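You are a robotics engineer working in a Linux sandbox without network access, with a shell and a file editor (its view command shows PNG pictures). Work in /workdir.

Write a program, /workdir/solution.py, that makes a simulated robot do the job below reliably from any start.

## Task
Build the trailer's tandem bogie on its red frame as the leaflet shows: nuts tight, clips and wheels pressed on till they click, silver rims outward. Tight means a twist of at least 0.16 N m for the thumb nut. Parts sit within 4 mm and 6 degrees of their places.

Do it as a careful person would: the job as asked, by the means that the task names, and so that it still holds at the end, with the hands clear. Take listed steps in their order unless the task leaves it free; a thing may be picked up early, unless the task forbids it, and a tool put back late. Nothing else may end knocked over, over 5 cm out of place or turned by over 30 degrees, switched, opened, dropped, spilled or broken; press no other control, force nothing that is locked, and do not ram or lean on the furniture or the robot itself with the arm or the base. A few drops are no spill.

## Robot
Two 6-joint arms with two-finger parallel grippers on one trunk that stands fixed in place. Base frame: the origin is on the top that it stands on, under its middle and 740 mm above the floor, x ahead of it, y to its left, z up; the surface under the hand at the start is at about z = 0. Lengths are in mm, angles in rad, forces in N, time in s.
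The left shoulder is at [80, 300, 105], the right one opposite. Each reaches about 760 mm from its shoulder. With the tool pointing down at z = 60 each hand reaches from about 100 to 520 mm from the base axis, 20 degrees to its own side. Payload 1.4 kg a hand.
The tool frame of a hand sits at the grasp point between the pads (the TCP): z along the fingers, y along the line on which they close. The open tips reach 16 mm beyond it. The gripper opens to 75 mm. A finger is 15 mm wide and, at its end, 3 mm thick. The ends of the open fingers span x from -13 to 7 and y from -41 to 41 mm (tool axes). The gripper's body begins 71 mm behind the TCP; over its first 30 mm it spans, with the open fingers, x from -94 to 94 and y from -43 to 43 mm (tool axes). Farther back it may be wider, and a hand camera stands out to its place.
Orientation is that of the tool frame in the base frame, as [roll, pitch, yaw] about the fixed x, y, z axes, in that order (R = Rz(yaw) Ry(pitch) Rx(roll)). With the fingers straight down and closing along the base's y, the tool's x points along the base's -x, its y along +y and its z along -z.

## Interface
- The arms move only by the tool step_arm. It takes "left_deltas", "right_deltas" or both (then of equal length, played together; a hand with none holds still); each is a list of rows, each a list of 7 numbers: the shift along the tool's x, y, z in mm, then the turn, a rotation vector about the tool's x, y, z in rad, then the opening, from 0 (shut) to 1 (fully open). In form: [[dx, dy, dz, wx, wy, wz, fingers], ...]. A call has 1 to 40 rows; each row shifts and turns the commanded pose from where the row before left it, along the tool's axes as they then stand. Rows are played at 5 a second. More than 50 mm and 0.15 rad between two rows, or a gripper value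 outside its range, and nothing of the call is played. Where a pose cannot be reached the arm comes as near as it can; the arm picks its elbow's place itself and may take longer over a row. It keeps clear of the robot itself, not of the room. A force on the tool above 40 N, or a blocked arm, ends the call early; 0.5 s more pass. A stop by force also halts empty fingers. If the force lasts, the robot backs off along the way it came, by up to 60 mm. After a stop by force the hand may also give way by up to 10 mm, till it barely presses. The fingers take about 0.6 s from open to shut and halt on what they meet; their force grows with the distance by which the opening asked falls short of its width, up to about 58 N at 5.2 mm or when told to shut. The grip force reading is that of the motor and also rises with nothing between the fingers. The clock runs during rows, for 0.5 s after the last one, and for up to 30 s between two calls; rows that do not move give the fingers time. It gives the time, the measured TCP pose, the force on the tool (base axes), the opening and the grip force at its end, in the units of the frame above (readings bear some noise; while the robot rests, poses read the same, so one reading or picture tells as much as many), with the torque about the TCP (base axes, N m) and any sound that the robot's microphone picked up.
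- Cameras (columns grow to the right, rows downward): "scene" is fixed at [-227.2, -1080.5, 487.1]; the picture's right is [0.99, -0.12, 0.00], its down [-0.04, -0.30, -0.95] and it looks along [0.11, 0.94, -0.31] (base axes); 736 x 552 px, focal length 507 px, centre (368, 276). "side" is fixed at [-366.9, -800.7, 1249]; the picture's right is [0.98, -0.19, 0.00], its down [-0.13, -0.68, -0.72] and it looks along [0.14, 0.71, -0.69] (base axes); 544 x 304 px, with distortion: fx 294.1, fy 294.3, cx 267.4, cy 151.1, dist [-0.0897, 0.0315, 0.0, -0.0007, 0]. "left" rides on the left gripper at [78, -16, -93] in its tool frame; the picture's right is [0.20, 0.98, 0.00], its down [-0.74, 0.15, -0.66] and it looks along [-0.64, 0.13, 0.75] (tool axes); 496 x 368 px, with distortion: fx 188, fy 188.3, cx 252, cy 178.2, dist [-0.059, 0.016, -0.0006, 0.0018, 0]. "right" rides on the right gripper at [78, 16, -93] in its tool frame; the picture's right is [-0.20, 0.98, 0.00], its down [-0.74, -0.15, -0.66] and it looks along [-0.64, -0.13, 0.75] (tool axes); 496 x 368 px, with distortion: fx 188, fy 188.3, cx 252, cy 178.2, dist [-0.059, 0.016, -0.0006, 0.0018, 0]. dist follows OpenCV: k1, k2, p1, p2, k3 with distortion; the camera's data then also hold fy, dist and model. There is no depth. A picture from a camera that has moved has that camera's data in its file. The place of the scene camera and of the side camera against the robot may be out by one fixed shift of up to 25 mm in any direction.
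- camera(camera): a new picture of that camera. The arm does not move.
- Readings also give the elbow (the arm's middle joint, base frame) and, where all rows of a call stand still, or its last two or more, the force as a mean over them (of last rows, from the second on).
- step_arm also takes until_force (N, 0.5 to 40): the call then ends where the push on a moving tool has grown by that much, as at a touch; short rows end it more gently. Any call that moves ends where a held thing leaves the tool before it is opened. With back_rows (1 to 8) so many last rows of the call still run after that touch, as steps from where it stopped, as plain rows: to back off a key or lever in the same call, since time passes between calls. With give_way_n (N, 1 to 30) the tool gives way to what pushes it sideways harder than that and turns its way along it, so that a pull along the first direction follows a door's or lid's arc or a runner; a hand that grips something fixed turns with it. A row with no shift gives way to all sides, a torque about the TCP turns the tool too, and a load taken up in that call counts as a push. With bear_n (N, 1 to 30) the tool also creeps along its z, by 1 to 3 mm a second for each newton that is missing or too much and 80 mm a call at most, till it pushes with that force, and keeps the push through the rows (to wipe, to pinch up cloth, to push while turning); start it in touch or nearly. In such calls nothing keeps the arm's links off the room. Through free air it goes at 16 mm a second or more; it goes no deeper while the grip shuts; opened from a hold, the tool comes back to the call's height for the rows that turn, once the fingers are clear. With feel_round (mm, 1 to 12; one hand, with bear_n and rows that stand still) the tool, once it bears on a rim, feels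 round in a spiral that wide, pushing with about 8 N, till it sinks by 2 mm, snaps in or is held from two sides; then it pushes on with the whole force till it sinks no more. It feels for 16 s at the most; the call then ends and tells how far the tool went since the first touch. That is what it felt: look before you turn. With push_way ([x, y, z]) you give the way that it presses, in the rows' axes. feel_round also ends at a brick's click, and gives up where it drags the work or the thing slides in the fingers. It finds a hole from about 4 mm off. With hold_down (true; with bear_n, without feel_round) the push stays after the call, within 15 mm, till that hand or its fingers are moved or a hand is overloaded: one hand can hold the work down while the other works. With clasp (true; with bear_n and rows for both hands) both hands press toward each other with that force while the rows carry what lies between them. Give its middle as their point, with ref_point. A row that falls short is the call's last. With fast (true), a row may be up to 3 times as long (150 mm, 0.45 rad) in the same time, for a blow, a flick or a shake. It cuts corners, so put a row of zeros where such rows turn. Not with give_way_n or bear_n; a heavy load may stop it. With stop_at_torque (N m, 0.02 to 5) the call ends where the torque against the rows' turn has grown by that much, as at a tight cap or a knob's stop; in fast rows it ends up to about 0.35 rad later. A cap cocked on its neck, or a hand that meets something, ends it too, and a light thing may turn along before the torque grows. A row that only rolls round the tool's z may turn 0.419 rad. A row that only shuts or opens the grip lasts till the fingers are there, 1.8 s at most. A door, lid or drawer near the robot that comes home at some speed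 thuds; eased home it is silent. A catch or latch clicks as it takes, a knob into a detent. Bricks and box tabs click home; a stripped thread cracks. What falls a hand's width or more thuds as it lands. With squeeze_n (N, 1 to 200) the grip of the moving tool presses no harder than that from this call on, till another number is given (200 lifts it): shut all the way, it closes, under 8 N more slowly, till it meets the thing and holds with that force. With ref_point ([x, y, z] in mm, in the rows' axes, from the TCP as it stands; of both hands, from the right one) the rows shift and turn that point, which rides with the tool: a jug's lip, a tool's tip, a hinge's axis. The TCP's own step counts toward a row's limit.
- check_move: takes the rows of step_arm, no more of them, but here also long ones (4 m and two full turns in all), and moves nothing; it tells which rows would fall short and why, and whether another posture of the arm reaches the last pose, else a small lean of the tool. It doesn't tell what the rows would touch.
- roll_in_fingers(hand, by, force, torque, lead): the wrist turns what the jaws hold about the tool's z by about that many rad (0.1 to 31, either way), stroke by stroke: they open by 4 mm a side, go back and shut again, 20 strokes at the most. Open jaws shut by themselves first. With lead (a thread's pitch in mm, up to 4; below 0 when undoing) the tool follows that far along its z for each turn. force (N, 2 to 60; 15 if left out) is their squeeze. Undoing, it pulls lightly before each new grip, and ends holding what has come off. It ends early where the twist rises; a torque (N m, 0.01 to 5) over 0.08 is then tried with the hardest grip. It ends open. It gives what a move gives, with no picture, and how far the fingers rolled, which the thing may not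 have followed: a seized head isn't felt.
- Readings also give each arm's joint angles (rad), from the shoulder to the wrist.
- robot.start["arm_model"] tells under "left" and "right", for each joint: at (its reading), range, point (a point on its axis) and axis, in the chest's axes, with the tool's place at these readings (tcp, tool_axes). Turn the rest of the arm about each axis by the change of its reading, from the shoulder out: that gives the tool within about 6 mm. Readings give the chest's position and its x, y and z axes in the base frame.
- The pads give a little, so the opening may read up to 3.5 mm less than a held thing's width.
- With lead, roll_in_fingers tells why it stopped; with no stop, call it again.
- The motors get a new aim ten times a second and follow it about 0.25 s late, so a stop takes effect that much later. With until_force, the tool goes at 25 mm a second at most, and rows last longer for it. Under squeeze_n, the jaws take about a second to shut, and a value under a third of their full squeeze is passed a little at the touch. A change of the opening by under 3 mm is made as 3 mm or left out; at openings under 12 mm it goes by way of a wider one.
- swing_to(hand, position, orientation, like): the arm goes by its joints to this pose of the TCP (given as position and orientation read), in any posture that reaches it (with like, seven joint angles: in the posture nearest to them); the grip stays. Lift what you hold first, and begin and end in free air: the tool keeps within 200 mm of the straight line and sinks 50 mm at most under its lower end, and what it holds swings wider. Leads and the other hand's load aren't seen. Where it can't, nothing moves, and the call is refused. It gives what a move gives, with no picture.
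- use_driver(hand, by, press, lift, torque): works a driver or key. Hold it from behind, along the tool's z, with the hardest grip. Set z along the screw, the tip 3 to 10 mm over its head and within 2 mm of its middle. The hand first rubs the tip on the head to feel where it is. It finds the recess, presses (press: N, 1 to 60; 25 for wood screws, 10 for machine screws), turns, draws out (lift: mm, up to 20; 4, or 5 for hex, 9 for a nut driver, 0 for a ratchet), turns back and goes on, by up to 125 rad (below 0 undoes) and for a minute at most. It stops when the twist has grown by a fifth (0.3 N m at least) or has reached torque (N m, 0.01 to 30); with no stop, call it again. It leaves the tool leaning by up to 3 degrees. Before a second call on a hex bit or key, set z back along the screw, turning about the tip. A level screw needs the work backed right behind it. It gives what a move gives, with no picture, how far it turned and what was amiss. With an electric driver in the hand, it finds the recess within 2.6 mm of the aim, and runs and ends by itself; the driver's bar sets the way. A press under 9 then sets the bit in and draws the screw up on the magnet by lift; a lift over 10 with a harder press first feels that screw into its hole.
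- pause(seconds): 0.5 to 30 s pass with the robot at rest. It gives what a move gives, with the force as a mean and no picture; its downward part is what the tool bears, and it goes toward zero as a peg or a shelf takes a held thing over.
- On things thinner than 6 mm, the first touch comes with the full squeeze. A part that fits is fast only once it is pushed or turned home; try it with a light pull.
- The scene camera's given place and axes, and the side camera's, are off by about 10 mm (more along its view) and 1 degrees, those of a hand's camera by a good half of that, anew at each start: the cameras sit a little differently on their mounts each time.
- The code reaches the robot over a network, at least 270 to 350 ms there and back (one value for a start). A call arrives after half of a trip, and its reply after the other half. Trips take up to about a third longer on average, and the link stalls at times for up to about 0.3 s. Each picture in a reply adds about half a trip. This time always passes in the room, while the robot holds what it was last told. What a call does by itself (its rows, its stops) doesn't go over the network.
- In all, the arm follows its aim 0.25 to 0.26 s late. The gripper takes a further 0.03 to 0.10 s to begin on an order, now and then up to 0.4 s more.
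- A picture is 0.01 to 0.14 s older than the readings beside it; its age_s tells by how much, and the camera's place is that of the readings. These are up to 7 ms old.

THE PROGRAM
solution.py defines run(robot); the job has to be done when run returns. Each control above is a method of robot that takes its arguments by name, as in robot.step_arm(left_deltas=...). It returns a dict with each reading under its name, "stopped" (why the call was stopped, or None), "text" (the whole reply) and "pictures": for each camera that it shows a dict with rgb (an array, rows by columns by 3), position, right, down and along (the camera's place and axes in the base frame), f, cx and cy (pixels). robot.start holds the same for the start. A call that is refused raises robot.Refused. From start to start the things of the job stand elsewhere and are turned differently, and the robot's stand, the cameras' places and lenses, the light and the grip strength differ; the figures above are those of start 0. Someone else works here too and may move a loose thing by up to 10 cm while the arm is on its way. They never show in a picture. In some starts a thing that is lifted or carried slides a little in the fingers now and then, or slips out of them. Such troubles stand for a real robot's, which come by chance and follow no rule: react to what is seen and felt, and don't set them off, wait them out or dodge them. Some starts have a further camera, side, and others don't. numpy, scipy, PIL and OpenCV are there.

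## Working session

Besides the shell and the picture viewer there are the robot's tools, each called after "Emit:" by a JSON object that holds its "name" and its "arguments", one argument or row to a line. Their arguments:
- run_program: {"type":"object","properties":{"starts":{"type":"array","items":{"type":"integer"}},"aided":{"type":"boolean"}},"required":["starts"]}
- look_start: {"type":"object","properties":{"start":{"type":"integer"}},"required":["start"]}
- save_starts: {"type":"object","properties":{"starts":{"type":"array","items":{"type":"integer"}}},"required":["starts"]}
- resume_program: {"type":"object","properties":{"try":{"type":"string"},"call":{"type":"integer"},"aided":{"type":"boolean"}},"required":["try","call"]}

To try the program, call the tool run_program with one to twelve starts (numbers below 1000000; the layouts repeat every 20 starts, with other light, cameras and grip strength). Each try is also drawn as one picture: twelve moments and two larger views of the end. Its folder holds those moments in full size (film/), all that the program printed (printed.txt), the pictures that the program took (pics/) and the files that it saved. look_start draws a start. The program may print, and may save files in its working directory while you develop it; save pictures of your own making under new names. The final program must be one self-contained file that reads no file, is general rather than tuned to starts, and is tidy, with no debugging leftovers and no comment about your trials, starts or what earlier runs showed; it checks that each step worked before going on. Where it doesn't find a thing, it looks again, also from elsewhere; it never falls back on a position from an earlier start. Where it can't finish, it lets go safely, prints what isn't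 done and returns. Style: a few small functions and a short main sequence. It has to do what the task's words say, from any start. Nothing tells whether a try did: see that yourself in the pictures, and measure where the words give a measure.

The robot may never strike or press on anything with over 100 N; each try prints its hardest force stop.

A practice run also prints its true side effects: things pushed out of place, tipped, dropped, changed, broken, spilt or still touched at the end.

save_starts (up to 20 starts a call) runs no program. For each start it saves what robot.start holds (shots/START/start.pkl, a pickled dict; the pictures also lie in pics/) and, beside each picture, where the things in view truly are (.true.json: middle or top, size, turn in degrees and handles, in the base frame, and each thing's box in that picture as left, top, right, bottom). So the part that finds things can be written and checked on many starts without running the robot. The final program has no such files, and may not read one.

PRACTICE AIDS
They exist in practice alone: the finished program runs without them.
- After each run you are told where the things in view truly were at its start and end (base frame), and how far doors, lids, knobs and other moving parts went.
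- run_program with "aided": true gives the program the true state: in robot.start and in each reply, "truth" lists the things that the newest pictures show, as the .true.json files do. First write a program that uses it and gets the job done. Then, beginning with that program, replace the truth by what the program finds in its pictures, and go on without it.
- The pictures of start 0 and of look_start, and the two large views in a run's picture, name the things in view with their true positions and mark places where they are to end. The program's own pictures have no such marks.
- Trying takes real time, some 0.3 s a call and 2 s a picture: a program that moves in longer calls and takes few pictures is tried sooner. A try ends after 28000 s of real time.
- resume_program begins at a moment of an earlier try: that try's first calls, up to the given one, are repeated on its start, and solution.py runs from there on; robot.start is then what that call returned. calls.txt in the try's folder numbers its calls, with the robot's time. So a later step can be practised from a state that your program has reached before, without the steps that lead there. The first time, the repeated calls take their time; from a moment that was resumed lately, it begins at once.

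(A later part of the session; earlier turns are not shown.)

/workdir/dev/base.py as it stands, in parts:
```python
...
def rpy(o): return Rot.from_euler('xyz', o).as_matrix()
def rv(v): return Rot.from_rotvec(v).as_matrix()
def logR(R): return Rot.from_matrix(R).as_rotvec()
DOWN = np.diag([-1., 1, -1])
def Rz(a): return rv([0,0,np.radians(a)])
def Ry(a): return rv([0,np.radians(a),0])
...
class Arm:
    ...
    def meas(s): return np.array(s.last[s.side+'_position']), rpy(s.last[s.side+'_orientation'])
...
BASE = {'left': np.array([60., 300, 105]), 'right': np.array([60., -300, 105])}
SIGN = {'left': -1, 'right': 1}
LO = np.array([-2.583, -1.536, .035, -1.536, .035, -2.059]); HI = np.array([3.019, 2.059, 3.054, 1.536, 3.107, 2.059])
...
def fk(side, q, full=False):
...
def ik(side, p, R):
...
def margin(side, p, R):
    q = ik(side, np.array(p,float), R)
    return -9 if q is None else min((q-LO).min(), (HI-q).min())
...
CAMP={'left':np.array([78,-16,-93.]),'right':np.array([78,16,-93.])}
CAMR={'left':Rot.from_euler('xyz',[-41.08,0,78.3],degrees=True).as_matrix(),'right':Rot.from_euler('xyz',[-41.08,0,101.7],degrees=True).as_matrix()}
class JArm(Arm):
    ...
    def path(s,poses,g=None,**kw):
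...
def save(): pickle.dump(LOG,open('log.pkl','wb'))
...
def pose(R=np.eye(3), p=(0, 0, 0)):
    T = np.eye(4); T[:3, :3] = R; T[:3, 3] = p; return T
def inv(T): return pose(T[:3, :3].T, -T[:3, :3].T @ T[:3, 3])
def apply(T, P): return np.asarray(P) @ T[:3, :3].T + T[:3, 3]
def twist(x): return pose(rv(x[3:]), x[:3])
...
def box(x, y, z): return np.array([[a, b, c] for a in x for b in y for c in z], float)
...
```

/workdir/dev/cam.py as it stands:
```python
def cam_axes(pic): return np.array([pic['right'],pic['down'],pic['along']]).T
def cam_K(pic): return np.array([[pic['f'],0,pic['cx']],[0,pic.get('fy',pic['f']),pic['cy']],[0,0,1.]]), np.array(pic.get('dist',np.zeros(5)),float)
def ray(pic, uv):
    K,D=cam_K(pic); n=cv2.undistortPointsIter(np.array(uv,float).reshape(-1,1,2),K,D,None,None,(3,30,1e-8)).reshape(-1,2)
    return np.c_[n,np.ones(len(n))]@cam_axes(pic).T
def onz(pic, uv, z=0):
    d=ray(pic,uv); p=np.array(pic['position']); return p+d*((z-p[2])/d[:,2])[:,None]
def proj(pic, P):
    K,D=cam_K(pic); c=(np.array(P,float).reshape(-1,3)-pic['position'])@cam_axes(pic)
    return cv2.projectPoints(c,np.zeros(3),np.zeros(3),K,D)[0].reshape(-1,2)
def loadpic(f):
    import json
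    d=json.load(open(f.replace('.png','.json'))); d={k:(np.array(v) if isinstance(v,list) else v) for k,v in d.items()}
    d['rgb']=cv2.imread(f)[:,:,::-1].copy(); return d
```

View /workdir/dev/v.png

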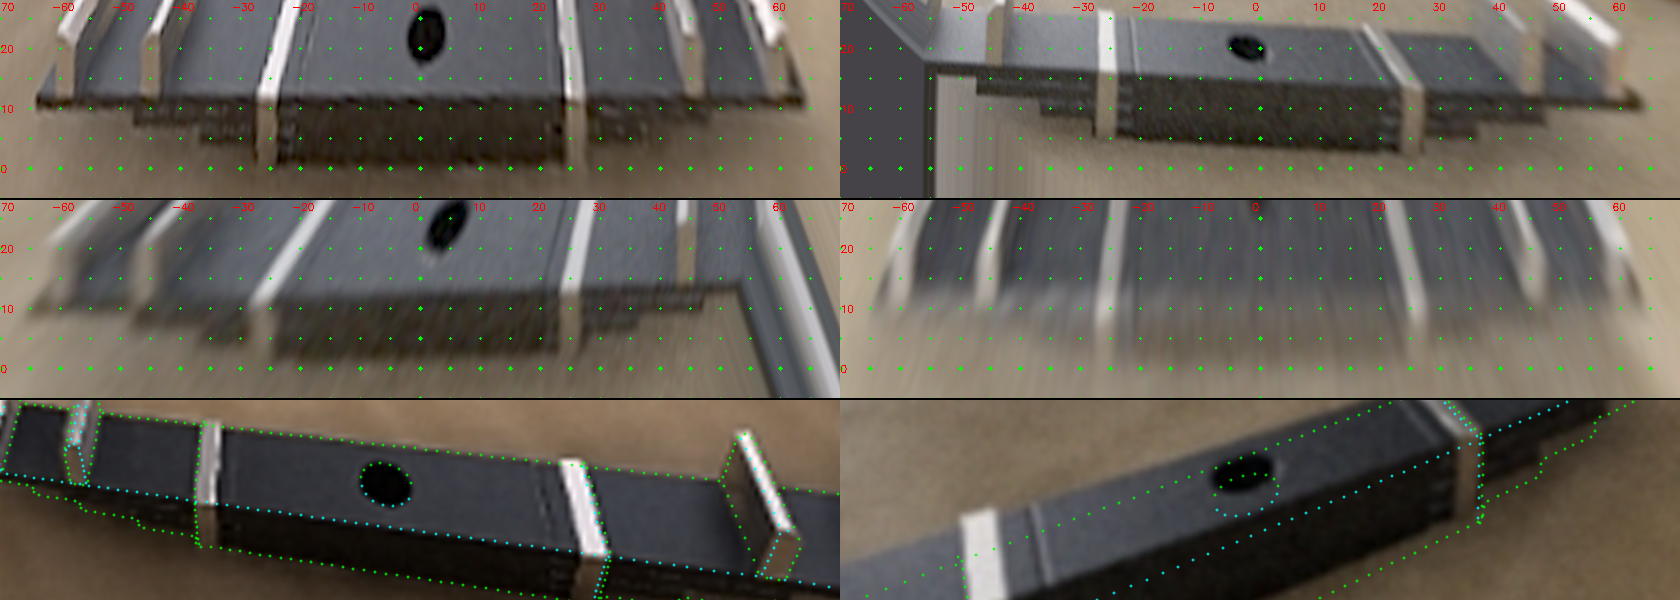

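View /workdir/dev/v2.png

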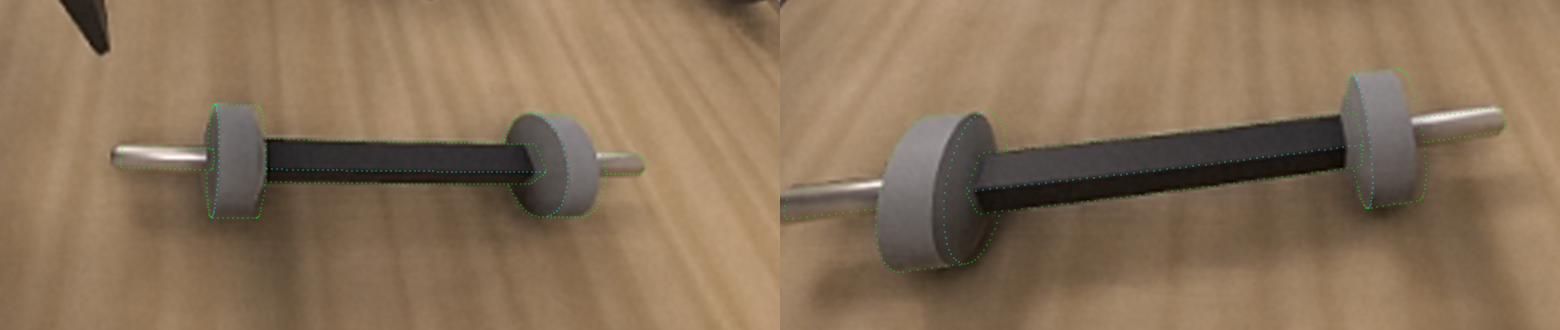

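```bash
cd /workdir
cat > dev/t.py <<'E'
from geo import *
rng=np.random.default_rng(0)
side='left'
HAND=np.array([[0,0,5,15],[-20,20,-30,28],[-20,-20,-30,28],[-44,0,-90,60],[78,0,-95,30],[30,0,-120,20],[-44,0,-160,45],[-44,0,-230,50]],float)
def camT(side,q,x):
    p,R=fk(side,q+x[:6]); B=pose(p=BASE[side]); T=B@twist(x[6:12])@inv(B)@pose(R,p)
    return T,T@pose(CAMR[side],CAMP[side])
def see(C,P):
    c=apply(inv(C),P); n=c[:,:2]/np.maximum(c[:,2:],1); uv=n*(1-.04*np.minimum((n**2).sum(1),4))[:,None]*188+[252,178]
    ok=(c[:,2]>30)&(uv>8).all(1)&(uv<[488,360]).all(1)&(np.abs(uv[:,0]-252)>(uv[:,1]-135)*.6)&((n**2).sum(1)<4)
    return uv,ok,c
out={}
for side in BASE:
    sg=-SIGN[side]
    xs,ys=np.meshgrid(np.arange(80,700,30),np.arange(-60,620,30) if side=='left' else np.arange(-450,120,30))
    Gp=np.c_[xs.ravel(),ys.ravel(),0*xs.ravel()]; Gp=Gp[~((Gp[:,0]>590)&(Gp[:,1]>-120)&(Gp[:,1]<220))&(np.hypot(Gp[:,0]-60,np.abs(Gp[:,1])-300)>130)]
    frames=[apply(pose(Rz(a),[x,y,0]),box((-35,35),(-110,0,110),(15,))) for x,y,a in((300,-80,90),(450,0,0),(200,-60,0),(380,30,90))]
    sig=np.r_[[.04]*6,[5]*3,[.015]*3]
    work=[]
    while len(work)<40:
        p=np.r_[Gp[rng.integers(len(Gp))][:2],20]; a=np.degrees(np.arctan2(p[1]-sg*300,p[0]-60))
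        R=Rz(a)@Ry(-rng.uniform(0,30))@Rz(rng.uniform(-100,100))@DOWN
        if margin(side,p,R)>0: work.append(ik(side,p,R))
    Jw=np.concatenate([np.array([(camT(side,q,e*sig*1e-3)[0]-camT(side,q,e*0)[0])[:3,3]*1e3 for e in np.eye(12)]).T for q in work]); W=Jw.T@Jw/len(work)
    cands=[]
    while len(cands)<2500:
        q=np.radians(np.round(np.degrees(rng.uniform(LO+.12,HI-.12))/5)*5); q[0]=np.radians(5*rng.integers(-14,15))
        if (q<LO+.1).any() or (q>HI-.1).any(): continue
        T,C=camT(side,q,np.zeros(12)); b=apply(T,HAND[:,:3])
        if T[2,2]>-.55 or C[2,2]>-.55 or (b[:,2]-HAND[:,3]).min()<145 or (b[:,0]+HAND[:,3]).max()>480 or (b[:,0]-HAND[:,3]).min()<110 or (b[:,1]*sg-HAND[:,3]).min()<-100 or (b[:,1]*sg+HAND[:,3]).max()>600: continue
        uv,ok,c=see(C,Gp); d=np.linalg.norm(c,axis=1); res=ok*(188/d)**2*C[2,3]/d
        Hs=[]
        for F in frames:
            uv,ok,c=see(C,F)
            J=np.array([(see(camT(side,q,e*sig*1e-3)[1],F)[0]-uv)[ok].ravel()*1e3 for e in np.eye(12)]).T if ok.sum()>4 else np.zeros((1,12))
            Hs.append(J.T@J/.4**2)
        cands.append((q,res,np.array(Hs)))
    def cost(S):
        r=np.sort(np.array([cands[k][1] for k in S]),0)[::-1]
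        H=sum(cands[k][2] for k in S)+np.eye(12)
        cal=np.mean([np.sqrt(np.trace(np.linalg.solve(h,W))) for h in H])
        cov=np.mean(1/np.sqrt(r[:3]+.01))
        return cal*.5+cov,cal,cov
    S=list(rng.integers(len(cands),size=9))
    for it in range(3):
        for j in range(len(S)): S[j]=min(range(len(cands)),key=lambda k:cost(S[:j]+[k]+S[j+1:])[0])
    import itertools
    Q=np.array([cands[k][0] for k in S]); q0=np.array([0,.43,1.29,1.43,1.56,0])
    best=min(itertools.permutations(range(9)),key=lambda o:np.abs(np.diff(np.r_[[q0],Q[list(o)]],axis=0)).max(1).sum())
    Q=Q[list(best)]; print(side,cost(S)); print(np.degrees(Q).round().astype(int).tolist()); print([fk(side,q)[0].round().tolist() for q in Q])
E
time python3 dev/t.py
```

```text
left (np.float64(2.933639838492012), np.float64(1.588449435943701), np.float64(2.1394151205201615))
[[-35, -5, 95, 80, 90, -85], [45, -15, 115, 80, 120, -110], [45, 25, 65, 75, 90, -80], [-25, 5, 90, 75, 80, 65], [-45, -5, 110, 70, 50, 105], [-45, 5, 105, 80, 35, 100], [-15, 15, 90, 70, 45, 90], [25, 0, 110, 55, 55, 100], [45, -5, 95, 80, 85, 95]]
[[264.0, 496.0, 191.0], [299.0, 230.0, 179.0], [396.0, 26.0, 170.0], [373.0, 371.0, 176.0], [354.0, 396.0, 190.0], [370.0, 383.0, 207.0], [441.0, 248.0, 195.0], [300.0, 44.0, 165.0], [222.0, 56.0, 196.0]]
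right (np.float64(2.5810644894831825), np.float64(1.115932889225067), np.float64(2.023098044870649))
[[30, 10, 95, 80, 60, 80], [35, 20, 75, 75, 80, 100], [10, 15, 90, 75, 55, 70], [-35, 5, 105, 70, 45, 100], [-35, 5, 105, 70, 45, 100], [-40, -15, 85, 80, 45, 90], [20, -20, 110, 80, 85, -10], [-20, -30, 120, 65, 90, -80], [30, -10, 120, 65, 130, -100]]
[[254.0, -49.0, 165.0], [352.0, -8.0, 166.0], [358.0, -116.0, 168.0], [392.0, -351.0, 180.0], [392.0, -351.0, 180.0], [341.0, -341.0, 361.0], [221.0, -234.0, 169.0], [259.0, -419.0, 173.0], [345.0, -298.0, 165.0]]
real	4m37.487s
user	4m35.890s
sys	0m0.093s
```

```bash
cd /workdir; cat >> dev/xarm.py <<'E'
SURVEY=np.radians([[20,-20,110,80,85,-10],[45,25,65,75,90,-80],[45,-15,115,80,120,-110],[-20,-30,120,65,90,-80],[-35,-5,95,80,90,-85],[-25,5,90,75,80,65],[-40,-15,85,80,45,90],[-45,5,105,80,35,100],[-15,15,90,70,45,90],[25,0,110,55,55,100],[35,20,75,75,80,100]])
PARK=np.radians([-70,-20,112,80,90,0])
class MArm(JArm):
    def sync(s): s.p,s.R=s.meas()
    def jgo(s,q,g=None): s.sync(); return JArm.jgo(s,q,g)
E
cat dev/xlib.py dev/kin.py dev/cam.py dev/xarm.py dev/vis.py > dev/base.py
cat > dev/e1.py <<'E'
def run(robot):
    A=MArm(robot,'right'); A.g=1
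    rng=np.random.default_rng(0)
    def err(p,R):
        mp,mR=A.meas(); return np.linalg.norm(mp-p),np.degrees(np.linalg.norm(logR(mR@R.T)))
    def dith(p,R,amp,n,hold):
        A.sync(); q=ik('right',p,R); P=[]
        for k in range(n):
            P+=[fk('right',q+np.radians([.5,.9,1.1,1,.7,.8])*np.array([1,1,-1,1,1,1])*amp*(1-k/n)*(-1)**k)]*hold
        A.path(P+[(p,R)])
    for mode in ('plain','half',(1,6,1),(1.6,10,1),(1,6,2),(1.4,10,2)):
        out=[]
        for k in range(4):
            p=np.array([360,-260,110])+rng.uniform(-1,1,3)*[30,40,15]; R=Ry(-10)@Rz(rng.uniform(-60,60))@DOWN
            A.jgo(ik('right',p,R)); e=[err(p,R)]
            for j in range(4):
                A.sync()
                if mode=='plain': A.path([(p,R)])
                elif mode=='half': A.path([(A.p+(p-A.p)*.7,A.R@rv(.7*logR(A.R.T@R)))])
                else: dith(p,R,*mode)
                e.append(err(p,R))
            out.append(e)
        out=np.array(out); print(mode,'mm',out[...,0].mean(0),'max',out[...,0].max(0),'deg',out[...,1].mean(0))
    A.jgo(ik('right',np.array([340,-270,100.]),DOWN),0)
    A.path([(np.array([340,-270,35.]),DOWN)])
    for k in range(22):
        A.path([(A.p+[0,0,-2],A.R)]); print(A.p,A.meas()[0],A.last['right_force'],A.last['right_wrist_torque'])
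    A.path([(A.p+[0,0,60],A.R)])
    for f in (2,4,8):
        A.sync(); A.path([(np.array([340,-270,40.]),DOWN)]); A.path([(np.array([340,-270,0.]),DOWN)],until_force=f); print(f,A.meas()[0],A.last['right_force'])
    print(A.last['text'][-700:]); print(A.last.keys())
    A.sync(); A.path([(A.p+[0,0,60],A.R)])
E
cat dev/base.py dev/e1.py > solution.py
```

```text
(no output)
```

Emit:
{"name": "run_program", "arguments": {
  "starts": [0]
}}

```text
start 0: the program ran to its end; ended at 353 s after 152 calls; force stops 0; side effects: none; picture: runs/006_start0/film.png
truly, at the start (base frame, mm): bogie frame middle [296.0, -6.0, 35.0], turned -89.0 degrees; leaf spring middle [484.0, 436.0, 11.0], turned 146.0 degrees; clamp washer middle [536.0, 302.0, 4.0], turned 71.0 degrees; leaf spring middle [263.0, 142.0, 11.0], turned 58.0 degrees; clamp washer middle [412.0, 546.0, 4.0], turned 48.0 degrees; axle middle [236.0, -311.0, 16.0], turned -2.0 degrees; axle middle [444.0, -175.0, 23.0], turned -95.0 degrees; thumb nut middle [477.0, 40.0, 6.0], turned -29.0 degrees; thumb nut middle [482.0, -54.0, 6.0], turned 23.0 degrees; trailer wheel middle [243.0, 324.0, 50.0], turned -96.0 degrees; trailer wheel middle [259.0, -117.0, 50.0], turned -105.0 degrees; trailer wheel middle [237.0, 267.0, 50.0], turned -96.0 degrees; trailer wheel middle [244.0, -173.0, 50.0], turned -105.0 degrees; axle clip middle [316.0, 315.0, 7.0], turned -34.0 degrees; axle clip middle [223.0, 420.0, 7.0], turned -148.0 degrees; axle clip middle [598.0, 330.0, 7.0], turned 138.0 degrees
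truly, at the end (base frame, mm): bogie frame middle [296.0, -6.0, 35.0], turned -89.0 degrees; leaf spring middle [484.0, 436.0, 11.0], turned 146.0 degrees; clamp washer middle [536.0, 302.0, 4.0], turned 71.0 degrees; leaf spring middle [263.0, 142.0, 11.0], turned 58.0 degrees; clamp washer middle [412.0, 546.0, 4.0], turned 48.0 degrees; axle middle [236.0, -311.0, 16.0], turned -2.0 degrees; axle middle [444.0, -175.0, 23.0], turned -95.0 degrees; thumb nut middle [477.0, 40.0, 6.0], turned -29.0 degrees; thumb nut middle [482.0, -54.0, 6.0], turned 23.0 degrees; trailer wheel middle [243.0, 324.0, 50.0], turned -96.0 degrees; trailer wheel middle [259.0, -117.0, 50.0], turned -105.0 degrees; trailer wheel middle [237.0, 267.0, 50.0], turned -96.0 degrees; trailer wheel middle [244.0, -173.0, 50.0], turned -105.0 degrees; axle clip middle [316.0, 315.0, 7.0], turned -34.0 degrees; axle clip middle [223.0, 420.0, 7.0], turned -148.0 degrees; axle clip middle [598.0, 330.0, 7.0], turned 138.0 degrees
 -270.    7.] [ 342.2 -271.    15.7] [0.7, 0.4, 5.0] [-0.02, 0.04, 0.03]
[ 340. -270.    5.] [ 342.1 -270.7   15.7] [0.9, 0.3, 5.3] [0.01, 0.01, 0.07]
[ 340. -270.    3.] [ 342.1 -270.5   15.6] [1.3, 0.6, 8.5] [0.01, 0.06, 0.0]
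[ 340. -270.    1.] [ 341.9 -270.5   15.4] [0.8, -0.8, 9.3] [-0.07, 0.06, 0.02]
[ 340. -270.   -1.] [ 341.9 -271.    15.6] [2.8, 0.5, 11.2] [0.04, 0.07, 0.0]
[ 340. -270.   -3.] [ 341.9 -271.    15.5] [1.6, 0.9, 12.0] [-0.06, 0.08, -0.01]
[ 340. -270.   -5.] [ 341.9 -271.    15.4] [2.4, 0.1, 12.6] [-0.03, 0.09, 0.01]
[ 340. -270.   -7.] [ 341.9 -271.    15.4] [3.0, 1.1, 14.7] [0.0, 0.11, 0.01]
[ 340. -270.   -9.] [ 341.9 -271.    15.3] [3.9, 0.4, 16.5] [-0.02, 0.13, 0.02]
!! stopped in row 1 (right hand): the force on the tool changed by as much as was asked; the commanded pose now lies on the row's line, as far along as the tool got []
2 [ 340.3 -269.8   29.6] [-3.8, 0.2, -1.2]
!! stopped in row 1 (right hand): the force on the tool changed by as much as was asked; the commanded pose now lies on the row's line, as far along as the tool got []
4 [ 342.3 -268.8   16.1] [-3.3, 0.9, -1.1]
!! stopped in row 1 (right hand): the force on the tool changed by as much as was asked; the commanded pose now lies on the row's line, as far along as the tool got []
8 [ 340.9 -269.8   15.9] [-0.4, 0.0, 0.1]
 0.435, 0.0, 1.286, 1.428, 1.564, 0.009]
left_elbow: [190.9, 299.2, 344.1]
right_position: [340.9, -269.8, 15.9]
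right_orientation: [3.138, -0.003, 3.141]
right_force: [-0.4, 0.0, 0.1]
right_wrist_torque: [-0.03, -0.06, -0.03]
right_opening: 0.0
right_gripper_force: 45.3
right_joint angles: [0.091, 0.293, 0.0, 1.934, 0.918, 1.567, 0.091]
right_elbow: [156.0, -291.1, 357.9]
right joints allow a turn about the tool's z of: [2.094, -2.269]
chest position: [0.1, 0.1, 104.9]
chest axes: [[1.0, 0.0, 0.0], [0.0, 1.0, 0.0], [0.0, 0.0, 1.0]]
stopped in row 1 (right hand): the force on the tool changed by as much as was asked; the commanded pose now lies on the row's line, as far along as the tool got
dict_keys(['stopped', 'text', 't', 'left_position', 'left_orientation', 'left_force', 'left_wrist_torque', 'left_opening', 'left_gripper_force', 'left_joint angles', 'left_elbow', 'right_position', 'right_orientation', 'right_force', 'right_wrist_torque', 'right_opening', 'right_gripper_force', 'right_joint angles', 'right_elbow', "right joints allow a turn about the tool's z of", 'chest position', 'chest axes', 'stopped in row 1 (right hand)', 'pictures'])
```

```bash
cd /workdir; head -28 runs/006_start0/printed.txt
```

```text
plain mm [2.25 1.12 1.04 0.99 1.61] max [3.93 1.47 1.3  1.46 2.52] deg [0.61 0.24 0.26 0.25 0.37]
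half mm [3.55 1.67 0.72 0.96 1.74] max [7.8  3.66 1.07 1.85 3.02] deg [1.08 0.4  0.31 0.26 0.22]
(1, 6, 1) mm [2.75 1.69 1.78 0.86 0.92] max [3.55 2.27 1.95 1.84 1.28] deg [0.68 0.52 0.35 0.24 0.14]
(1.6, 10, 1) mm [3.07 2.81 1.54 1.07 1.44] max [4.25 3.66 2.49 1.24 2.01] deg [0.46 0.36 0.35 0.23 0.14]
(1, 6, 2) mm [3.1  2.92 2.17 1.56 1.24] max [4.17 4.73 2.68 1.93 1.78] deg [0.73 0.75 0.28 0.3  0.16]
(1.4, 10, 2) mm [3.67 3.36 1.07 0.9  1.41] max [4.67 5.16 1.46 1.5  2.56] deg [0.68 0.64 0.28 0.28 0.26]
[ 340. -270.   33.] [ 341.5 -271.1   38.9] [-0.5, 0.7, 1.5] [-0.03, 0.03, 0.02]
[ 340. -270.   31.] [ 342.  -271.1   36.1] [0.0, 1.2, 1.2] [-0.08, 0.07, 0.03]
[ 340. -270.   29.] [ 341.3 -271.2   34.2] [0.2, 0.8, 1.3] [-0.02, 0.04, 0.05]
[ 340. -270.   27.] [ 342.2 -271.    33.1] [0.5, 0.6, 2.1] [-0.04, 0.06, 0.0]
[ 340. -270.   25.] [ 341.7 -271.2   30.6] [0.5, 0.5, 0.7] [-0.06, 0.02, 0.0]
[ 340. -270.   23.] [ 341.4 -271.3   28.6] [0.0, -0.9, 1.6] [-0.08, 0.0, 0.02]
[ 340. -270.   21.] [ 341.2 -270.5   26. ] [0.5, -0.4, 1.1] [-0.06, 0.04, 0.02]
[ 340. -270.   19.] [ 341.5 -271.1   24. ] [-0.1, 0.3, 1.0] [-0.03, 0.02, 0.02]
[ 340. -270.   17.] [ 342.  -270.9   22.2] [0.7, -0.3, 1.4] [-0.06, 0.03, 0.02]
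[ 340. -270.   15.] [ 342.2 -270.9   20.7] [0.5, -0.3, 1.9] [-0.06, 0.05, -0.01]
[ 340. -270.   13.] [ 342.3 -271.2   18.5] [-0.3, 0.7, 1.6] [-0.03, 0.05, -0.01]
[ 340. -270.   11.] [ 342.1 -271.    16.9] [0.8, 0.5, 1.2] [-0.05, 0.06, -0.01]
[ 340. -270.    9.] [ 342.1 -271.    15.8] [-0.4, 0.9, 3.6] [-0.03, 0.01, 0.01]
[ 340. -270.    7.] [ 342.2 -271.    15.7] [0.7, 0.4, 5.0] [-0.02, 0.04, 0.03]
[ 340. -270.    5.] [ 342.1 -270.7   15.7] [0.9, 0.3, 5.3] [0.01, 0.01, 0.07]
[ 340. -270.    3.] [ 342.1 -270.5   15.6] [1.3, 0.6, 8.5] [0.01, 0.06, 0.0]
[ 340. -270.    1.] [ 341.9 -270.5   15.4] [0.8, -0.8, 9.3] [-0.07, 0.06, 0.02]
[ 340. -270.   -1.] [ 341.9 -271.    15.6] [2.8, 0.5, 11.2] [0.04, 0.07, 0.0]
[ 340. -270.   -3.] [ 341.9 -271.    15.5] [1.6, 0.9, 12.0] [-0.06, 0.08, -0.01]
[ 340. -270.   -5.] [ 341.9 -271.    15.4] [2.4, 0.1, 12.6] [-0.03, 0.09, 0.01]
[ 340. -270.   -7.] [ 341.9 -271.    15.4] [3.0, 1.1, 14.7] [0.0, 0.11, 0.01]
[ 340. -270.   -9.] [ 341.9 -271.    15.3] [3.9, 0.4, 16.5] [-0.02, 0.13, 0.02]
```

```bash
cd /workdir; cat > dev/t.py <<'E'
from base import *
LOG=pickle.load(open('runs/004_start0/log.pkl','rb'))
for side in BASE:
    E=[];Tq=[]
    for l in LOG:
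        if l[0]=='move' and l[1]==side:
            r=l[4]; q=ik(side,np.array(r[side+'_position']),rpy(r[side+'_orientation'])); p,R,pts,ax=fk(side,q,True)
            J=np.array([np.r_[np.cross(a,p-c)/1000,a] for c,a in zip(pts,ax)]).T
            E.append(ik(side,l[2],l[3])-q); Tq.append(-J.T@np.r_[r[side+'_force'],r[side+'_wrist_torque']])
    E,Tq=np.array(E),np.array(Tq)
    print(side,'K',np.array([np.polyfit(E[:,j],Tq[:,j],1)[0] for j in range(6)]),'corr',np.array([np.corrcoef(E[:,j],Tq[:,j])[0,1] for j in range(6)]),'|e|deg',np.degrees(np.median(np.abs(E),0)),'tau',np.median(np.abs(Tq),0))
E
python3 dev/t.py
cat > dev/e1.py <<'E'
def run(robot):
    L,R=MArm(robot,'left'),MArm(robot,'right'); L.g=R.g=1
    truth={}
    for side in BASE: LOG.append(('pic',side,'start',robot.start['pictures'][side],{k:v for k,v in robot.start.items() if k not in('pictures','text','truth')}))
    def note(r):
        for t in r['truth']: truth[t['name'],tuple(t['centre'])]=t
    note(robot.start)
    R.jgo(SURVEY[0]); R.jgo(PARK)
    for A in (L,R):
        for k,q in enumerate(SURVEY):
            A.jgo(q,1 if k<2 else .5 if k==2 else 0)
            r=robot.camera(camera=A.side); note(r)
            LOG.append(('pic',A.side,'survey',r['pictures'][A.side],{k:v for k,v in A.last.items() if k not in('pictures','text','truth')}))
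        A.jgo(SURVEY[0]); A.jgo(PARK)
    LOG.append(('truth',list(truth.values()))); save()
E
cat dev/base.py dev/e1.py > solution.py; python3 -c "
import sys; sys.path.insert(0,'dev')
from base import *
Q=np.r_[SURVEY,[SURVEY[0],PARK]]
for a,b in zip(Q,Q[1:]):
    P=np.array([fk('left',a+(b-a)*t)[0] for t in np.linspace(0,1,20)]); print(P.min(0).round(),P.max(0).round(),end=';')
"
```

```text
left K [  7.23 -25.53  75.23 -13.87   2.16   5.24] corr [ 0.15 -0.64  0.77 -0.15  0.12  0.33] |e|deg [0.2  0.51 0.31 0.52 0.32 0.37] tau [0.12 0.21 0.7  0.51 0.08 0.04]
right K [ 27.74 -17.47  69.31   3.01  -1.89   3.65] corr [ 0.59 -0.43  0.76  0.04 -0.1   0.24] |e|deg [0.26 0.4  0.45 0.54 0.34 0.15] tau [0.14 0.22 0.87 0.57 0.1  0.05]
[221.  26. 169.] [396. 234. 186.];[299.  26. 170.] [396. 230. 186.];[259. 230. 169.] [302. 419. 179.];[259. 419. 173.] [265. 496. 191.];[264. 371. 173.] [373. 496. 191.];[341. 341. 176.] [374. 371. 361.];[341. 341. 207.] [371. 383. 361.];[370. 248. 195.] [441. 383. 207.];[300.  44. 165.] [441. 248. 195.];[300.   8. 165.] [352.  44. 166.];[221.   8. 166.] [352. 234. 182.];[117. 234. 160.] [232. 456. 169.];
```

Emit:
{"name": "run_program", "arguments": {
  "starts": [0,2,5,6,8,11,14,15,18],
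  "aided": true
}}

```text
start 0: the program ran to its end; ended at 112 s after 50 calls; force stops 0; side effects: none; picture: runs/007_start0/film.png
truly, at the start (base frame, mm): bogie frame middle [296.0, -6.0, 35.0], turned -89.0 degrees; leaf spring middle [484.0, 436.0, 11.0], turned 146.0 degrees; clamp washer middle [536.0, 302.0, 4.0], turned 71.0 degrees; leaf spring middle [263.0, 142.0, 11.0], turned 58.0 degrees; clamp washer middle [412.0, 546.0, 4.0], turned 48.0 degrees; axle middle [236.0, -311.0, 16.0], turned -2.0 degrees; axle middle [444.0, -175.0, 23.0], turned -95.0 degrees; thumb nut middle [477.0, 40.0, 6.0], turned -29.0 degrees; thumb nut middle [482.0, -54.0, 6.0], turned 23.0 degrees; trailer wheel middle [243.0, 324.0, 50.0], turned -96.0 degrees; trailer wheel middle [259.0, -117.0, 50.0], turned -105.0 degrees; trailer wheel middle [237.0, 267.0, 50.0], turned -96.0 degrees; trailer wheel middle [244.0, -173.0, 50.0], turned -105.0 degrees; axle clip middle [316.0, 315.0, 7.0], turned -34.0 degrees; axle clip middle [223.0, 420.0, 7.0], turned -148.0 degrees; axle clip middle [598.0, 330.0, 7.0], turned 138.0 degrees
truly, at the end (base frame, mm): bogie frame middle [296.0, -6.0, 35.0], turned -89.0 degrees; leaf spring middle [263.0, 142.0, 11.0], turned 58.0 degrees; axle middle [236.0, -311.0, 16.0], turned -2.0 degrees; axle middle [444.0, -175.0, 23.0], turned -95.0 degrees; thumb nut middle [477.0, 40.0, 6.0], turned -29.0 degrees; thumb nut middle [482.0, -54.0, 6.0], turned 23.0 degrees; trailer wheel middle [243.0, 324.0, 50.0], turned -96.0 degrees; trailer wheel middle [259.0, -117.0, 50.0], turned -105.0 degrees; trailer wheel middle [237.0, 267.0, 50.0], turned -96.0 degrees; trailer wheel middle [244.0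, -173.0, 50.0], turned -105.0 degrees; axle clip middle [316.0, 315.0, 7.0], turned -34.0 degrees; axle clip middle [223.0, 420.0, 7.0], turned -148.0 degrees; model toolbox middle [235.0, -438.0, 16.0], turned -90.0 degrees; tail lamp middle [242.0, -500.0, 20.0], turned -90.0 degrees; tail lamp middle [242.0, -540.0, 20.0], turned -90.0 degrees; model fire extinguisher middle [240.0, -385.0, 22.0], turned -90.0 degrees

start 2: the program ran to its end; ended at 112 s after 50 calls; force stops 0; side effects: none; picture: runs/007_start2/film.png
truly, at the start (base frame, mm): bogie frame middle [191.0, -101.0, 35.0], turned 16.0 degrees; leaf spring middle [228.0, 308.0, 11.0], turned -19.0 degrees; clamp washer middle [318.0, 317.0, 4.0], turned 103.0 degrees; leaf spring middle [548.0, 223.0, 11.0], turned 125.0 degrees; clamp washer middle [358.0, 182.0, 4.0], turned -116.0 degrees; axle middle [362.0, -305.0, 23.0], turned -100.0 degrees; axle middle [357.0, -108.0, 16.0], turned 78.0 degrees; thumb nut middle [420.0, -134.0, 6.0], turned 89.0 degrees; trailer wheel middle [173.0, 142.0, 50.0], turned -64.0 degrees; trailer wheel middle [238.0, -292.0, 50.0], turned -115.0 degrees; trailer wheel middle [198.0, 90.0, 50.0], turned -64.0 degrees; trailer wheel middle [214.0, -345.0, 50.0], turned -115.0 degrees; axle clip middle [420.0, 19.0, 7.0], turned -99.0 degrees; axle clip middle [465.0, 264.0, 7.0], turned -171.0 degrees; axle clip middle [374.0, 89.0, 7.0], turned -29.0 degrees; axle rest middle [386.0, -309.0, 13.0], turned -100.0 degrees
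truly, at the end (base frame, mm): bogie frame middle [191.0, -101.0, 35.0], turned 16.0 degrees; leaf spring middle [228.0, 308.0, 11.0], turned -19.0 degrees; clamp washer middle [318.0, 317.0, 4.0], turned 103.0 degrees; leaf spring middle [548.0, 223.0, 11.0], turned 125.0 degrees; axle middle [362.0, -305.0, 23.0], turned -100.0 degrees; axle middle [357.0, -108.0, 16.0], turned 78.0 degrees; thumb nut middle [420.0, -134.0, 6.0], turned 89.0 degrees; thumb nut middle [286.0, 69.0, 6.0], turned 108.0 degrees; trailer wheel middle [173.0, 142.0, 50.0], turned -64.0 degrees; trailer wheel middle [238.0, -292.0, 50.0], turned -115.0 degrees; trailer wheel middle [198.0, 90.0, 50.0], turned -64.0 degrees; trailer wheel middle [214.0, -345.0, 50.0], turned -115.0 degrees; axle clip middle [420.0, 19.0, 7.0], turned -99.0 degrees; axle clip middle [374.0, 89.0, 7.0], turned -29.0 degrees; model fire extinguisher middle [240.0, -485.0, 22.0], turned -90.0 degrees; blue plug middle [140.0, 572.0, 6.0], turned -90.0 degrees

start 5: the program ran to its end; ended at 111 s after 50 calls; force stops 0; side effects: none; picture: runs/007_start5/film.png
truly, at the start (base frame, mm): bogie frame middle [401.0, 66.0, 35.0], turned -82.0 degrees; leaf spring middle [404.0, 571.0, 11.0], turned -178.0 degrees; leaf spring middle [253.0, 555.0, 7.0], turned 174.0 degrees; axle middle [508.0, -227.0, 16.0], turned -174.0 degrees; axle middle [308.0, -56.0, 16.0], turned 170.0 degrees; thumb nut middle [425.0, 180.0, 6.0], turned 129.0 degrees; thumb nut middle [141.0, 218.0, 6.0], turned 106.0 degrees; trailer wheel middle [318.0, 289.0, 50.0], turned -95.0 degrees; trailer wheel middle [278.0, -145.0, 50.0], turned -121.0 degrees; trailer wheel middle [313.0, 231.0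, 50.0], turned -95.0 degrees; trailer wheel middle [249.0, -195.0, 50.0], turned -121.0 degrees; axle clip middle [367.0, 422.0, 7.0], turned -153.0 degrees; axle clip middle [406.0, 257.0, 7.0], turned 47.0 degrees; peg board middle [480.0, 295.0, 8.0], turned -90.0 degrees; wheel cradle middle [315.0, 260.0, 11.0], turned -95.0 degrees; model fire extinguisher middle [290.0, -335.0, 22.0], turned -90.0 degrees
truly, at the end (base frame, mm): bogie frame middle [401.0, 66.0, 35.0], turned -82.0 degrees; leaf spring middle [404.0, 571.0, 11.0], turned -178.0 degrees; leaf spring middle [253.0, 555.0, 7.0], turned 174.0 degrees; clamp washer middle [519.0, 197.0, 4.0], turned -149.0 degrees; axle middle [508.0, -227.0, 16.0], turned -174.0 degrees; axle middle [308.0, -56.0, 16.0], turned 170.0 degrees; thumb nut middle [141.0, 218.0, 6.0], turned 106.0 degrees; trailer wheel middle [318.0, 289.0, 50.0], turned -95.0 degrees; trailer wheel middle [278.0, -145.0, 50.0], turned -121.0 degrees; trailer wheel middle [313.0, 231.0, 50.0], turned -95.0 degrees; trailer wheel middle [249.0, -195.0, 50.0], turned -121.0 degrees; axle clip middle [186.0, 80.0, 7.0], turned -25.0 degrees; axle clip middle [157.0, 348.0, 7.0], turned -159.0 degrees; tail lamp middle [292.0, -450.0, 20.0], turned -90.0 degrees; tail lamp middle [292.0, -490.0, 20.0], turned -90.0 degrees; model toolbox middle [285.0, -388.0, 16.0], turned -90.0 degrees

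start 6: the program ran to its end; ended at 110 s after 50 calls; force stops 0; side effects: none; picture: runs/007_start6/film.png
truly, at the start (base frame, mm): bogie frame middle [241.0, -81.0, 35.0], turned 119.0 degrees; leaf spring middle [639.0, 328.0, 15.0], turned 83.0 degrees; clamp washer middle [441.0, 5.0, 4.0], turned -55.0 degrees; leaf spring middle [463.0, 96.0, 20.0], turned -48.0 degrees; clamp washer middle [602.0, 224.0, 4.0], turned 79.0 degrees; axle middle [435.0, -324.0, 23.0], turned -101.0 degrees; axle middle [482.0, -333.0, 23.0], turned -101.0 degrees; thumb nut middle [403.0, 323.0, 6.0], turned 139.0 degrees; trailer wheel middle [280.0, 207.0, 50.0], turned -64.0 degrees; trailer wheel middle [264.0, -287.0, 50.0], turned -91.0 degrees; trailer wheel middle [305.0, 155.0, 50.0], turned -64.0 degrees; trailer wheel middle [263.0, -345.0, 50.0], turned -91.0 degrees; axle clip middle [348.0, 393.0, 7.0], turned -159.0 degrees; axle clip middle [396.0, 69.0, 7.0], turned 102.0 degrees; axle clip middle [370.0, -243.0, 7.0], turned -114.0 degrees; axle clip middle [495.0, -160.0, 7.0], turned -59.0 degrees
truly, at the end (base frame, mm): bogie frame middle [241.0, -81.0, 35.0], turned 119.0 degrees; leaf spring middle [639.0, 328.0, 15.0], turned 83.0 degrees; clamp washer middle [441.0, 5.0, 4.0], turned -55.0 degrees; leaf spring middle [463.0, 96.0, 20.0], turned -48.0 degrees; clamp washer middle [602.0, 224.0, 4.0], turned 79.0 degrees; axle middle [435.0, -324.0, 23.0], turned -101.0 degrees; axle middle [482.0, -333.0, 23.0], turned -101.0 degrees; thumb nut middle [277.0, 71.0, 6.0], turned -49.0 degrees; trailer wheel middle [280.0, 207.0, 50.0], turned -64.0 degrees; trailer wheel middle [264.0, -287.0, 50.0], turned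 -91.0 degrees; trailer wheel middle [305.0, 155.0, 50.0], turned -64.0 degrees; trailer wheel middle [263.0, -345.0, 50.0], turned -91.0 degrees; axle clip middle [396.0, 69.0, 7.0], turned 102.0 degrees; axle clip middle [495.0, -160.0, 7.0], turned -59.0 degrees; yellow plug middle [100.0, 572.0, 6.0], turned -90.0 degrees; blue plug middle [190.0, 572.0, 6.0], turned -90.0 degrees

start 8: the program ran to its end; ended at 110 s after 50 calls; force stops 0; side effects: none; picture: runs/007_start8/film.png
truly, at the start (base frame, mm): bogie frame middle [453.0, -30.0, 35.0], turned -4.0 degrees; leaf spring middle [434.0, 440.0, 11.0], turned 113.0 degrees; leaf spring middle [325.0, 386.0, 11.0], turned -169.0 degrees; clamp washer middle [250.0, 36.0, 4.0], turned 51.0 degrees; axle middle [142.0, -73.0, 16.0], turned 158.0 degrees; axle middle [405.0, -302.0, 23.0], turned -99.0 degrees; thumb nut middle [620.0, 244.0, 6.0], turned -79.0 degrees; thumb nut middle [501.0, 237.0, 16.0], turned -126.0 degrees; trailer wheel middle [321.0, 226.0, 50.0], turned -91.0 degrees; trailer wheel middle [217.0, -251.0, 50.0], turned -57.0 degrees; trailer wheel middle [321.0, 168.0, 50.0], turned -91.0 degrees; trailer wheel middle [248.0, -299.0, 50.0], turned -57.0 degrees; axle clip middle [296.0, 33.0, 7.0], turned -16.0 degrees; axle clip middle [401.0, 226.0, 7.0], turned 93.0 degrees; axle clip middle [421.0, -201.0, 7.0], turned 146.0 degrees; axle clip middle [450.0, 228.0, 17.0], turned 127.0 degrees
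truly, at the end (base frame, mm): bogie frame middle [453.0, -30.0, 35.0], turned -4.0 degrees; leaf spring middle [434.0, 440.0, 11.0], turned 113.0 degrees; clamp washer middle [239.0, 260.0, 4.0], turned -176.0 degrees; leaf spring middle [325.0, 386.0, 11.0], turned -169.0 degrees; clamp washer middle [250.0, 36.0, 4.0], turned 51.0 degrees; axle middle [142.0, -73.0, 16.0], turned 158.0 degrees; axle middle [405.0, -302.0, 23.0], turned -99.0 degrees; thumb nut middle [620.0, 244.0, 6.0], turned -79.0 degrees; thumb nut middle [501.0, 237.0, 16.0], turned -126.0 degrees; trailer wheel middle [321.0, 226.0, 50.0], turned -91.0 degrees; trailer wheel middle [217.0, -251.0, 50.0], turned -57.0 degrees; trailer wheel middle [321.0, 168.0, 50.0], turned -91.0 degrees; trailer wheel middle [248.0, -299.0, 50.0], turned -57.0 degrees; axle clip middle [296.0, 33.0, 7.0], turned -16.0 degrees; axle clip middle [401.0, 226.0, 7.0], turned 93.0 degrees; axle clip middle [421.0, -201.0, 7.0], turned 146.0 degrees

start 11: the program ran to its end; ended at 111 s after 50 calls; force stops 0; side effects: none; picture: runs/007_start11/film.png
truly, at the start (base frame, mm): bogie frame middle [462.0, 13.0, 35.0], turned -176.0 degrees; leaf spring middle [507.0, 404.0, 11.0], turned -149.0 degrees; clamp washer middle [488.0, 319.0, 14.0], turned 158.0 degrees; leaf spring middle [410.0, 313.0, 7.0], turned 28.0 degrees; axle middle [251.0, -30.0, 16.0], turned 59.0 degrees; axle middle [571.0, -269.0, 16.0], turned -81.0 degrees; thumb nut middle [349.0, 389.0, 6.0], turned -108.0 degrees; thumb nut middle [356.0, 212.0, 6.0], turned 12.0 degrees; trailer wheel middle [235.0, 216.0, 50.0], turned -90.0 degrees; trailer wheel middle [209.0, -157.0, 50.0], turned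 -102.0 degrees; trailer wheel middle [236.0, 158.0, 50.0], turned -90.0 degrees; trailer wheel middle [198.0, -213.0, 50.0], turned -102.0 degrees; axle clip middle [301.0, 496.0, 7.0], turned -175.0 degrees; axle clip middle [367.0, 143.0, 7.0], turned 167.0 degrees; axle clip middle [627.0, 355.0, 7.0], turned -51.0 degrees; peg board middle [480.0, 245.0, 8.0], turned -90.0 degrees
truly, at the end (base frame, mm): bogie frame middle [462.0, 13.0, 35.0], turned -176.0 degrees; leaf spring middle [507.0, 404.0, 11.0], turned -149.0 degrees; leaf spring middle [410.0, 313.0, 7.0], turned 28.0 degrees; clamp washer middle [319.0, 105.0, 4.0], turned -24.0 degrees; axle middle [251.0, -30.0, 16.0], turned 59.0 degrees; axle middle [571.0, -269.0, 16.0], turned -81.0 degrees; trailer wheel middle [235.0, 216.0, 50.0], turned -90.0 degrees; trailer wheel middle [209.0, -157.0, 50.0], turned -102.0 degrees; trailer wheel middle [236.0, 158.0, 50.0], turned -90.0 degrees; trailer wheel middle [198.0, -213.0, 50.0], turned -102.0 degrees; model toolbox middle [285.0, -438.0, 16.0], turned -90.0 degrees; tail lamp middle [292.0, -500.0, 20.0], turned -90.0 degrees; tail lamp middle [292.0, -540.0, 20.0], turned -90.0 degrees; model fire extinguisher middle [290.0, -385.0, 22.0], turned -90.0 degrees; tail lamp block middle [292.0, -520.0, 8.0], turned -90.0 degrees; yellow plug middle [100.0, 672.0, 6.0], turned -90.0 degrees

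start 14: the program ran to its end; ended at 115 s after 50 calls; force stops 0; side effects: none; picture: runs/007_start14/film.png
truly, at the start (base frame, mm): bogie frame middle [198.0, -22.0, 35.0], turned 178.0 degrees; leaf spring middle [324.0, 462.0, 11.0], turned 177.0 degrees; clamp washer middle [425.0, 161.0, 8.0], turned -85.0 degrees; leaf spring middle [506.0, 360.0, 13.0], turned 82.0 degrees; axle middle [348.0, 2.0, 16.0], turned -85.0 degrees; axle middle [393.0, -308.0, 16.0], turned -36.0 degrees; thumb nut middle [321.0, 180.0, 6.0], turned 71.0 degrees; trailer wheel middle [256.0, 312.0, 50.0], turned -117.0 degrees; trailer wheel middle [345.0, -151.0, 50.0], turned -74.0 degrees; trailer wheel middle [230.0, 260.0, 50.0], turned -117.0 degrees; trailer wheel middle [361.0, -206.0, 50.0], turned -74.0 degrees; axle clip middle [465.0, 482.0, 7.0], turned -89.0 degrees; axle clip middle [352.0, 294.0, 7.0], turned -39.0 degrees; axle clip middle [489.0, 275.0, 17.0], turned 88.0 degrees; axle clip middle [572.0, 330.0, 7.0], turned 41.0 degrees; spring rest middle [422.0, 397.0, 12.0], turned -86.0 degrees
truly, at the end (base frame, mm): bogie frame middle [198.0, -22.0, 35.0], turned 178.0 degrees; leaf spring middle [324.0, 462.0, 11.0], turned 177.0 degrees; leaf spring middle [506.0, 360.0, 13.0], turned 82.0 degrees; axle middle [348.0, 2.0, 16.0], turned -85.0 degrees; axle middle [393.0, -308.0, 16.0], turned -36.0 degrees; thumb nut middle [246.0, 194.0, 6.0], turned 5.0 degrees; thumb nut middle [321.0, 180.0, 6.0], turned 71.0 degrees; trailer wheel middle [256.0, 312.0, 50.0], turned -117.0 degrees; trailer wheel middle [345.0, -151.0, 50.0], turned -74.0 degrees; trailer wheel middle [230.0, 260.0, 50.0], turned -117.0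 degrees; trailer wheel middle [361.0, -206.0, 50.0], turned -74.0 degrees; model toolbox middle [285.0, -438.0, 16.0], turned -90.0 degrees; tail lamp middle [292.0, -500.0, 20.0], turned -90.0 degrees; model fire extinguisher middle [290.0, -385.0, 22.0], turned -90.0 degrees; tail lamp middle [292.0, -540.0, 20.0], turned -90.0 degrees; tail lamp block middle [292.0, -520.0, 8.0], turned -90.0 degrees

start 15: the program ran to its end; ended at 111 s after 50 calls; force stops 0; side effects: none; picture: runs/007_start15/film.png
truly, at the start (base frame, mm): bogie frame middle [346.0, -66.0, 35.0], turned 93.0 degrees; leaf spring middle [261.0, 243.0, 11.0], turned -9.0 degrees; leaf spring middle [488.0, 281.0, 11.0], turned -125.0 degrees; clamp washer middle [331.0, -271.0, 4.0], turned 168.0 degrees; axle middle [385.0, -388.0, 23.0], turned -81.0 degrees; axle middle [432.0, -380.0, 23.0], turned -81.0 degrees; thumb nut middle [472.0, 25.0, 12.0], turned -93.0 degrees; trailer wheel middle [211.0, 114.0, 50.0], turned -67.0 degrees; trailer wheel middle [276.0, -371.0, 50.0], turned -71.0 degrees; trailer wheel middle [233.0, 60.0, 50.0], turned -67.0 degrees; trailer wheel middle [294.0, -426.0, 50.0], turned -71.0 degrees; axle clip middle [340.0, 104.0, 7.0], turned -5.0 degrees; axle clip middle [405.0, 160.0, 17.0], turned -5.0 degrees; axle clip middle [368.0, -159.0, 7.0], turned 160.0 degrees; spring rest middle [408.0, 246.0, 12.0], turned -95.0 degrees; axle rest middle [408.0, -384.0, 13.0], turned -81.0 degrees
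truly, at the end (base frame, mm): bogie frame middle [346.0, -66.0, 35.0], turned 93.0 degrees; leaf spring middle [261.0, 243.0, 11.0], turned -9.0 degrees; clamp washer middle [555.0, 186.0, 4.0], turned -33.0 degrees; leaf spring middle [488.0, 281.0, 11.0], turned -125.0 degrees; axle middle [385.0, -388.0, 23.0], turned -81.0 degrees; axle middle [432.0, -380.0, 23.0], turned -81.0 degrees; thumb nut middle [275.0, 369.0, 6.0], turned 34.0 degrees; thumb nut middle [472.0, 25.0, 12.0], turned -93.0 degrees; trailer wheel middle [211.0, 114.0, 50.0], turned -67.0 degrees; trailer wheel middle [276.0, -371.0, 50.0], turned -71.0 degrees; trailer wheel middle [233.0, 60.0, 50.0], turned -67.0 degrees; trailer wheel middle [294.0, -426.0, 50.0], turned -71.0 degrees; axle clip middle [203.0, 223.0, 7.0], turned 90.0 degrees; axle clip middle [340.0, 104.0, 7.0], turned -5.0 degrees; axle clip middle [368.0, -159.0, 7.0], turned 160.0 degrees; blue plug middle [140.0, 522.0, 6.0], turned -90.0 degrees

start 18: the program ran to its end; ended at 112 s after 50 calls; force stops 0; side effects: none; picture: runs/007_start18/film.png
truly, at the start (base frame, mm): bogie frame middle [273.0, -113.0, 35.0], turned 106.0 degrees; leaf spring middle [228.0, 239.0, 11.0], turned 51.0 degrees; leaf spring middle [369.0, 342.0, 23.0], turned 158.0 degrees; axle middle [218.0, -471.0, 16.0], turned -168.0 degrees; axle middle [257.0, -238.0, 16.0], turned 174.0 degrees; thumb nut middle [351.0, 118.0, 6.0], turned 10.0 degrees; thumb nut middle [220.0, 21.0, 6.0], turned -58.0 degrees; trailer wheel middle [265.0, 144.0, 50.0], turned -90.0 degrees; trailer wheel middle [265.0, -326.0, 50.0], turned -90.0 degrees; trailer wheel middle [265.0, 86.0, 50.0], turned -90.0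 degrees; trailer wheel middle [265.0, -384.0, 50.0], turned -90.0 degrees; axle clip middle [461.0, 291.0, 7.0], turned 13.0 degrees; axle clip middle [448.0, -116.0, 7.0], turned 156.0 degrees; axle clip middle [491.0, -168.0, 7.0], turned -35.0 degrees; axle clip middle [498.0, 191.0, 17.0], turned -140.0 degrees; spring rest middle [385.0, 288.0, 12.0], turned -82.0 degrees
truly, at the end (base frame, mm): bogie frame middle [273.0, -113.0, 35.0], turned 106.0 degrees; leaf spring middle [228.0, 239.0, 11.0], turned 51.0 degrees; clamp washer middle [161.0, 57.0, 4.0], turned 133.0 degrees; leaf spring middle [369.0, 342.0, 23.0], turned 158.0 degrees; clamp washer middle [359.0, 24.0, 4.0], turned -166.0 degrees; axle middle [218.0, -471.0, 16.0], turned -168.0 degrees; axle middle [257.0, -238.0, 16.0], turned 174.0 degrees; thumb nut middle [351.0, 118.0, 6.0], turned 10.0 degrees; thumb nut middle [220.0, 21.0, 6.0], turned -58.0 degrees; trailer wheel middle [265.0, 144.0, 50.0], turned -90.0 degrees; trailer wheel middle [265.0, -326.0, 50.0], turned -90.0 degrees; trailer wheel middle [265.0, 86.0, 50.0], turned -90.0 degrees; trailer wheel middle [265.0, -384.0, 50.0], turned -90.0 degrees; axle clip middle [461.0, 291.0, 7.0], turned 13.0 degrees; axle clip middle [448.0, -116.0, 7.0], turned 156.0 degrees; axle clip middle [491.0, -168.0, 7.0], turned -35.0 degrees
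```

```bash
cd /workdir; ls runs; cat runs/007*/printed.txt | cut -c1-200 | head
```

```text
002_start0
003_start0
004_start0
004_start7
005_start0
006_start0
007_start0
007_start11
007_start14
007_start15
007_start18
007_start2
007_start5
007_start6
007_start8
```

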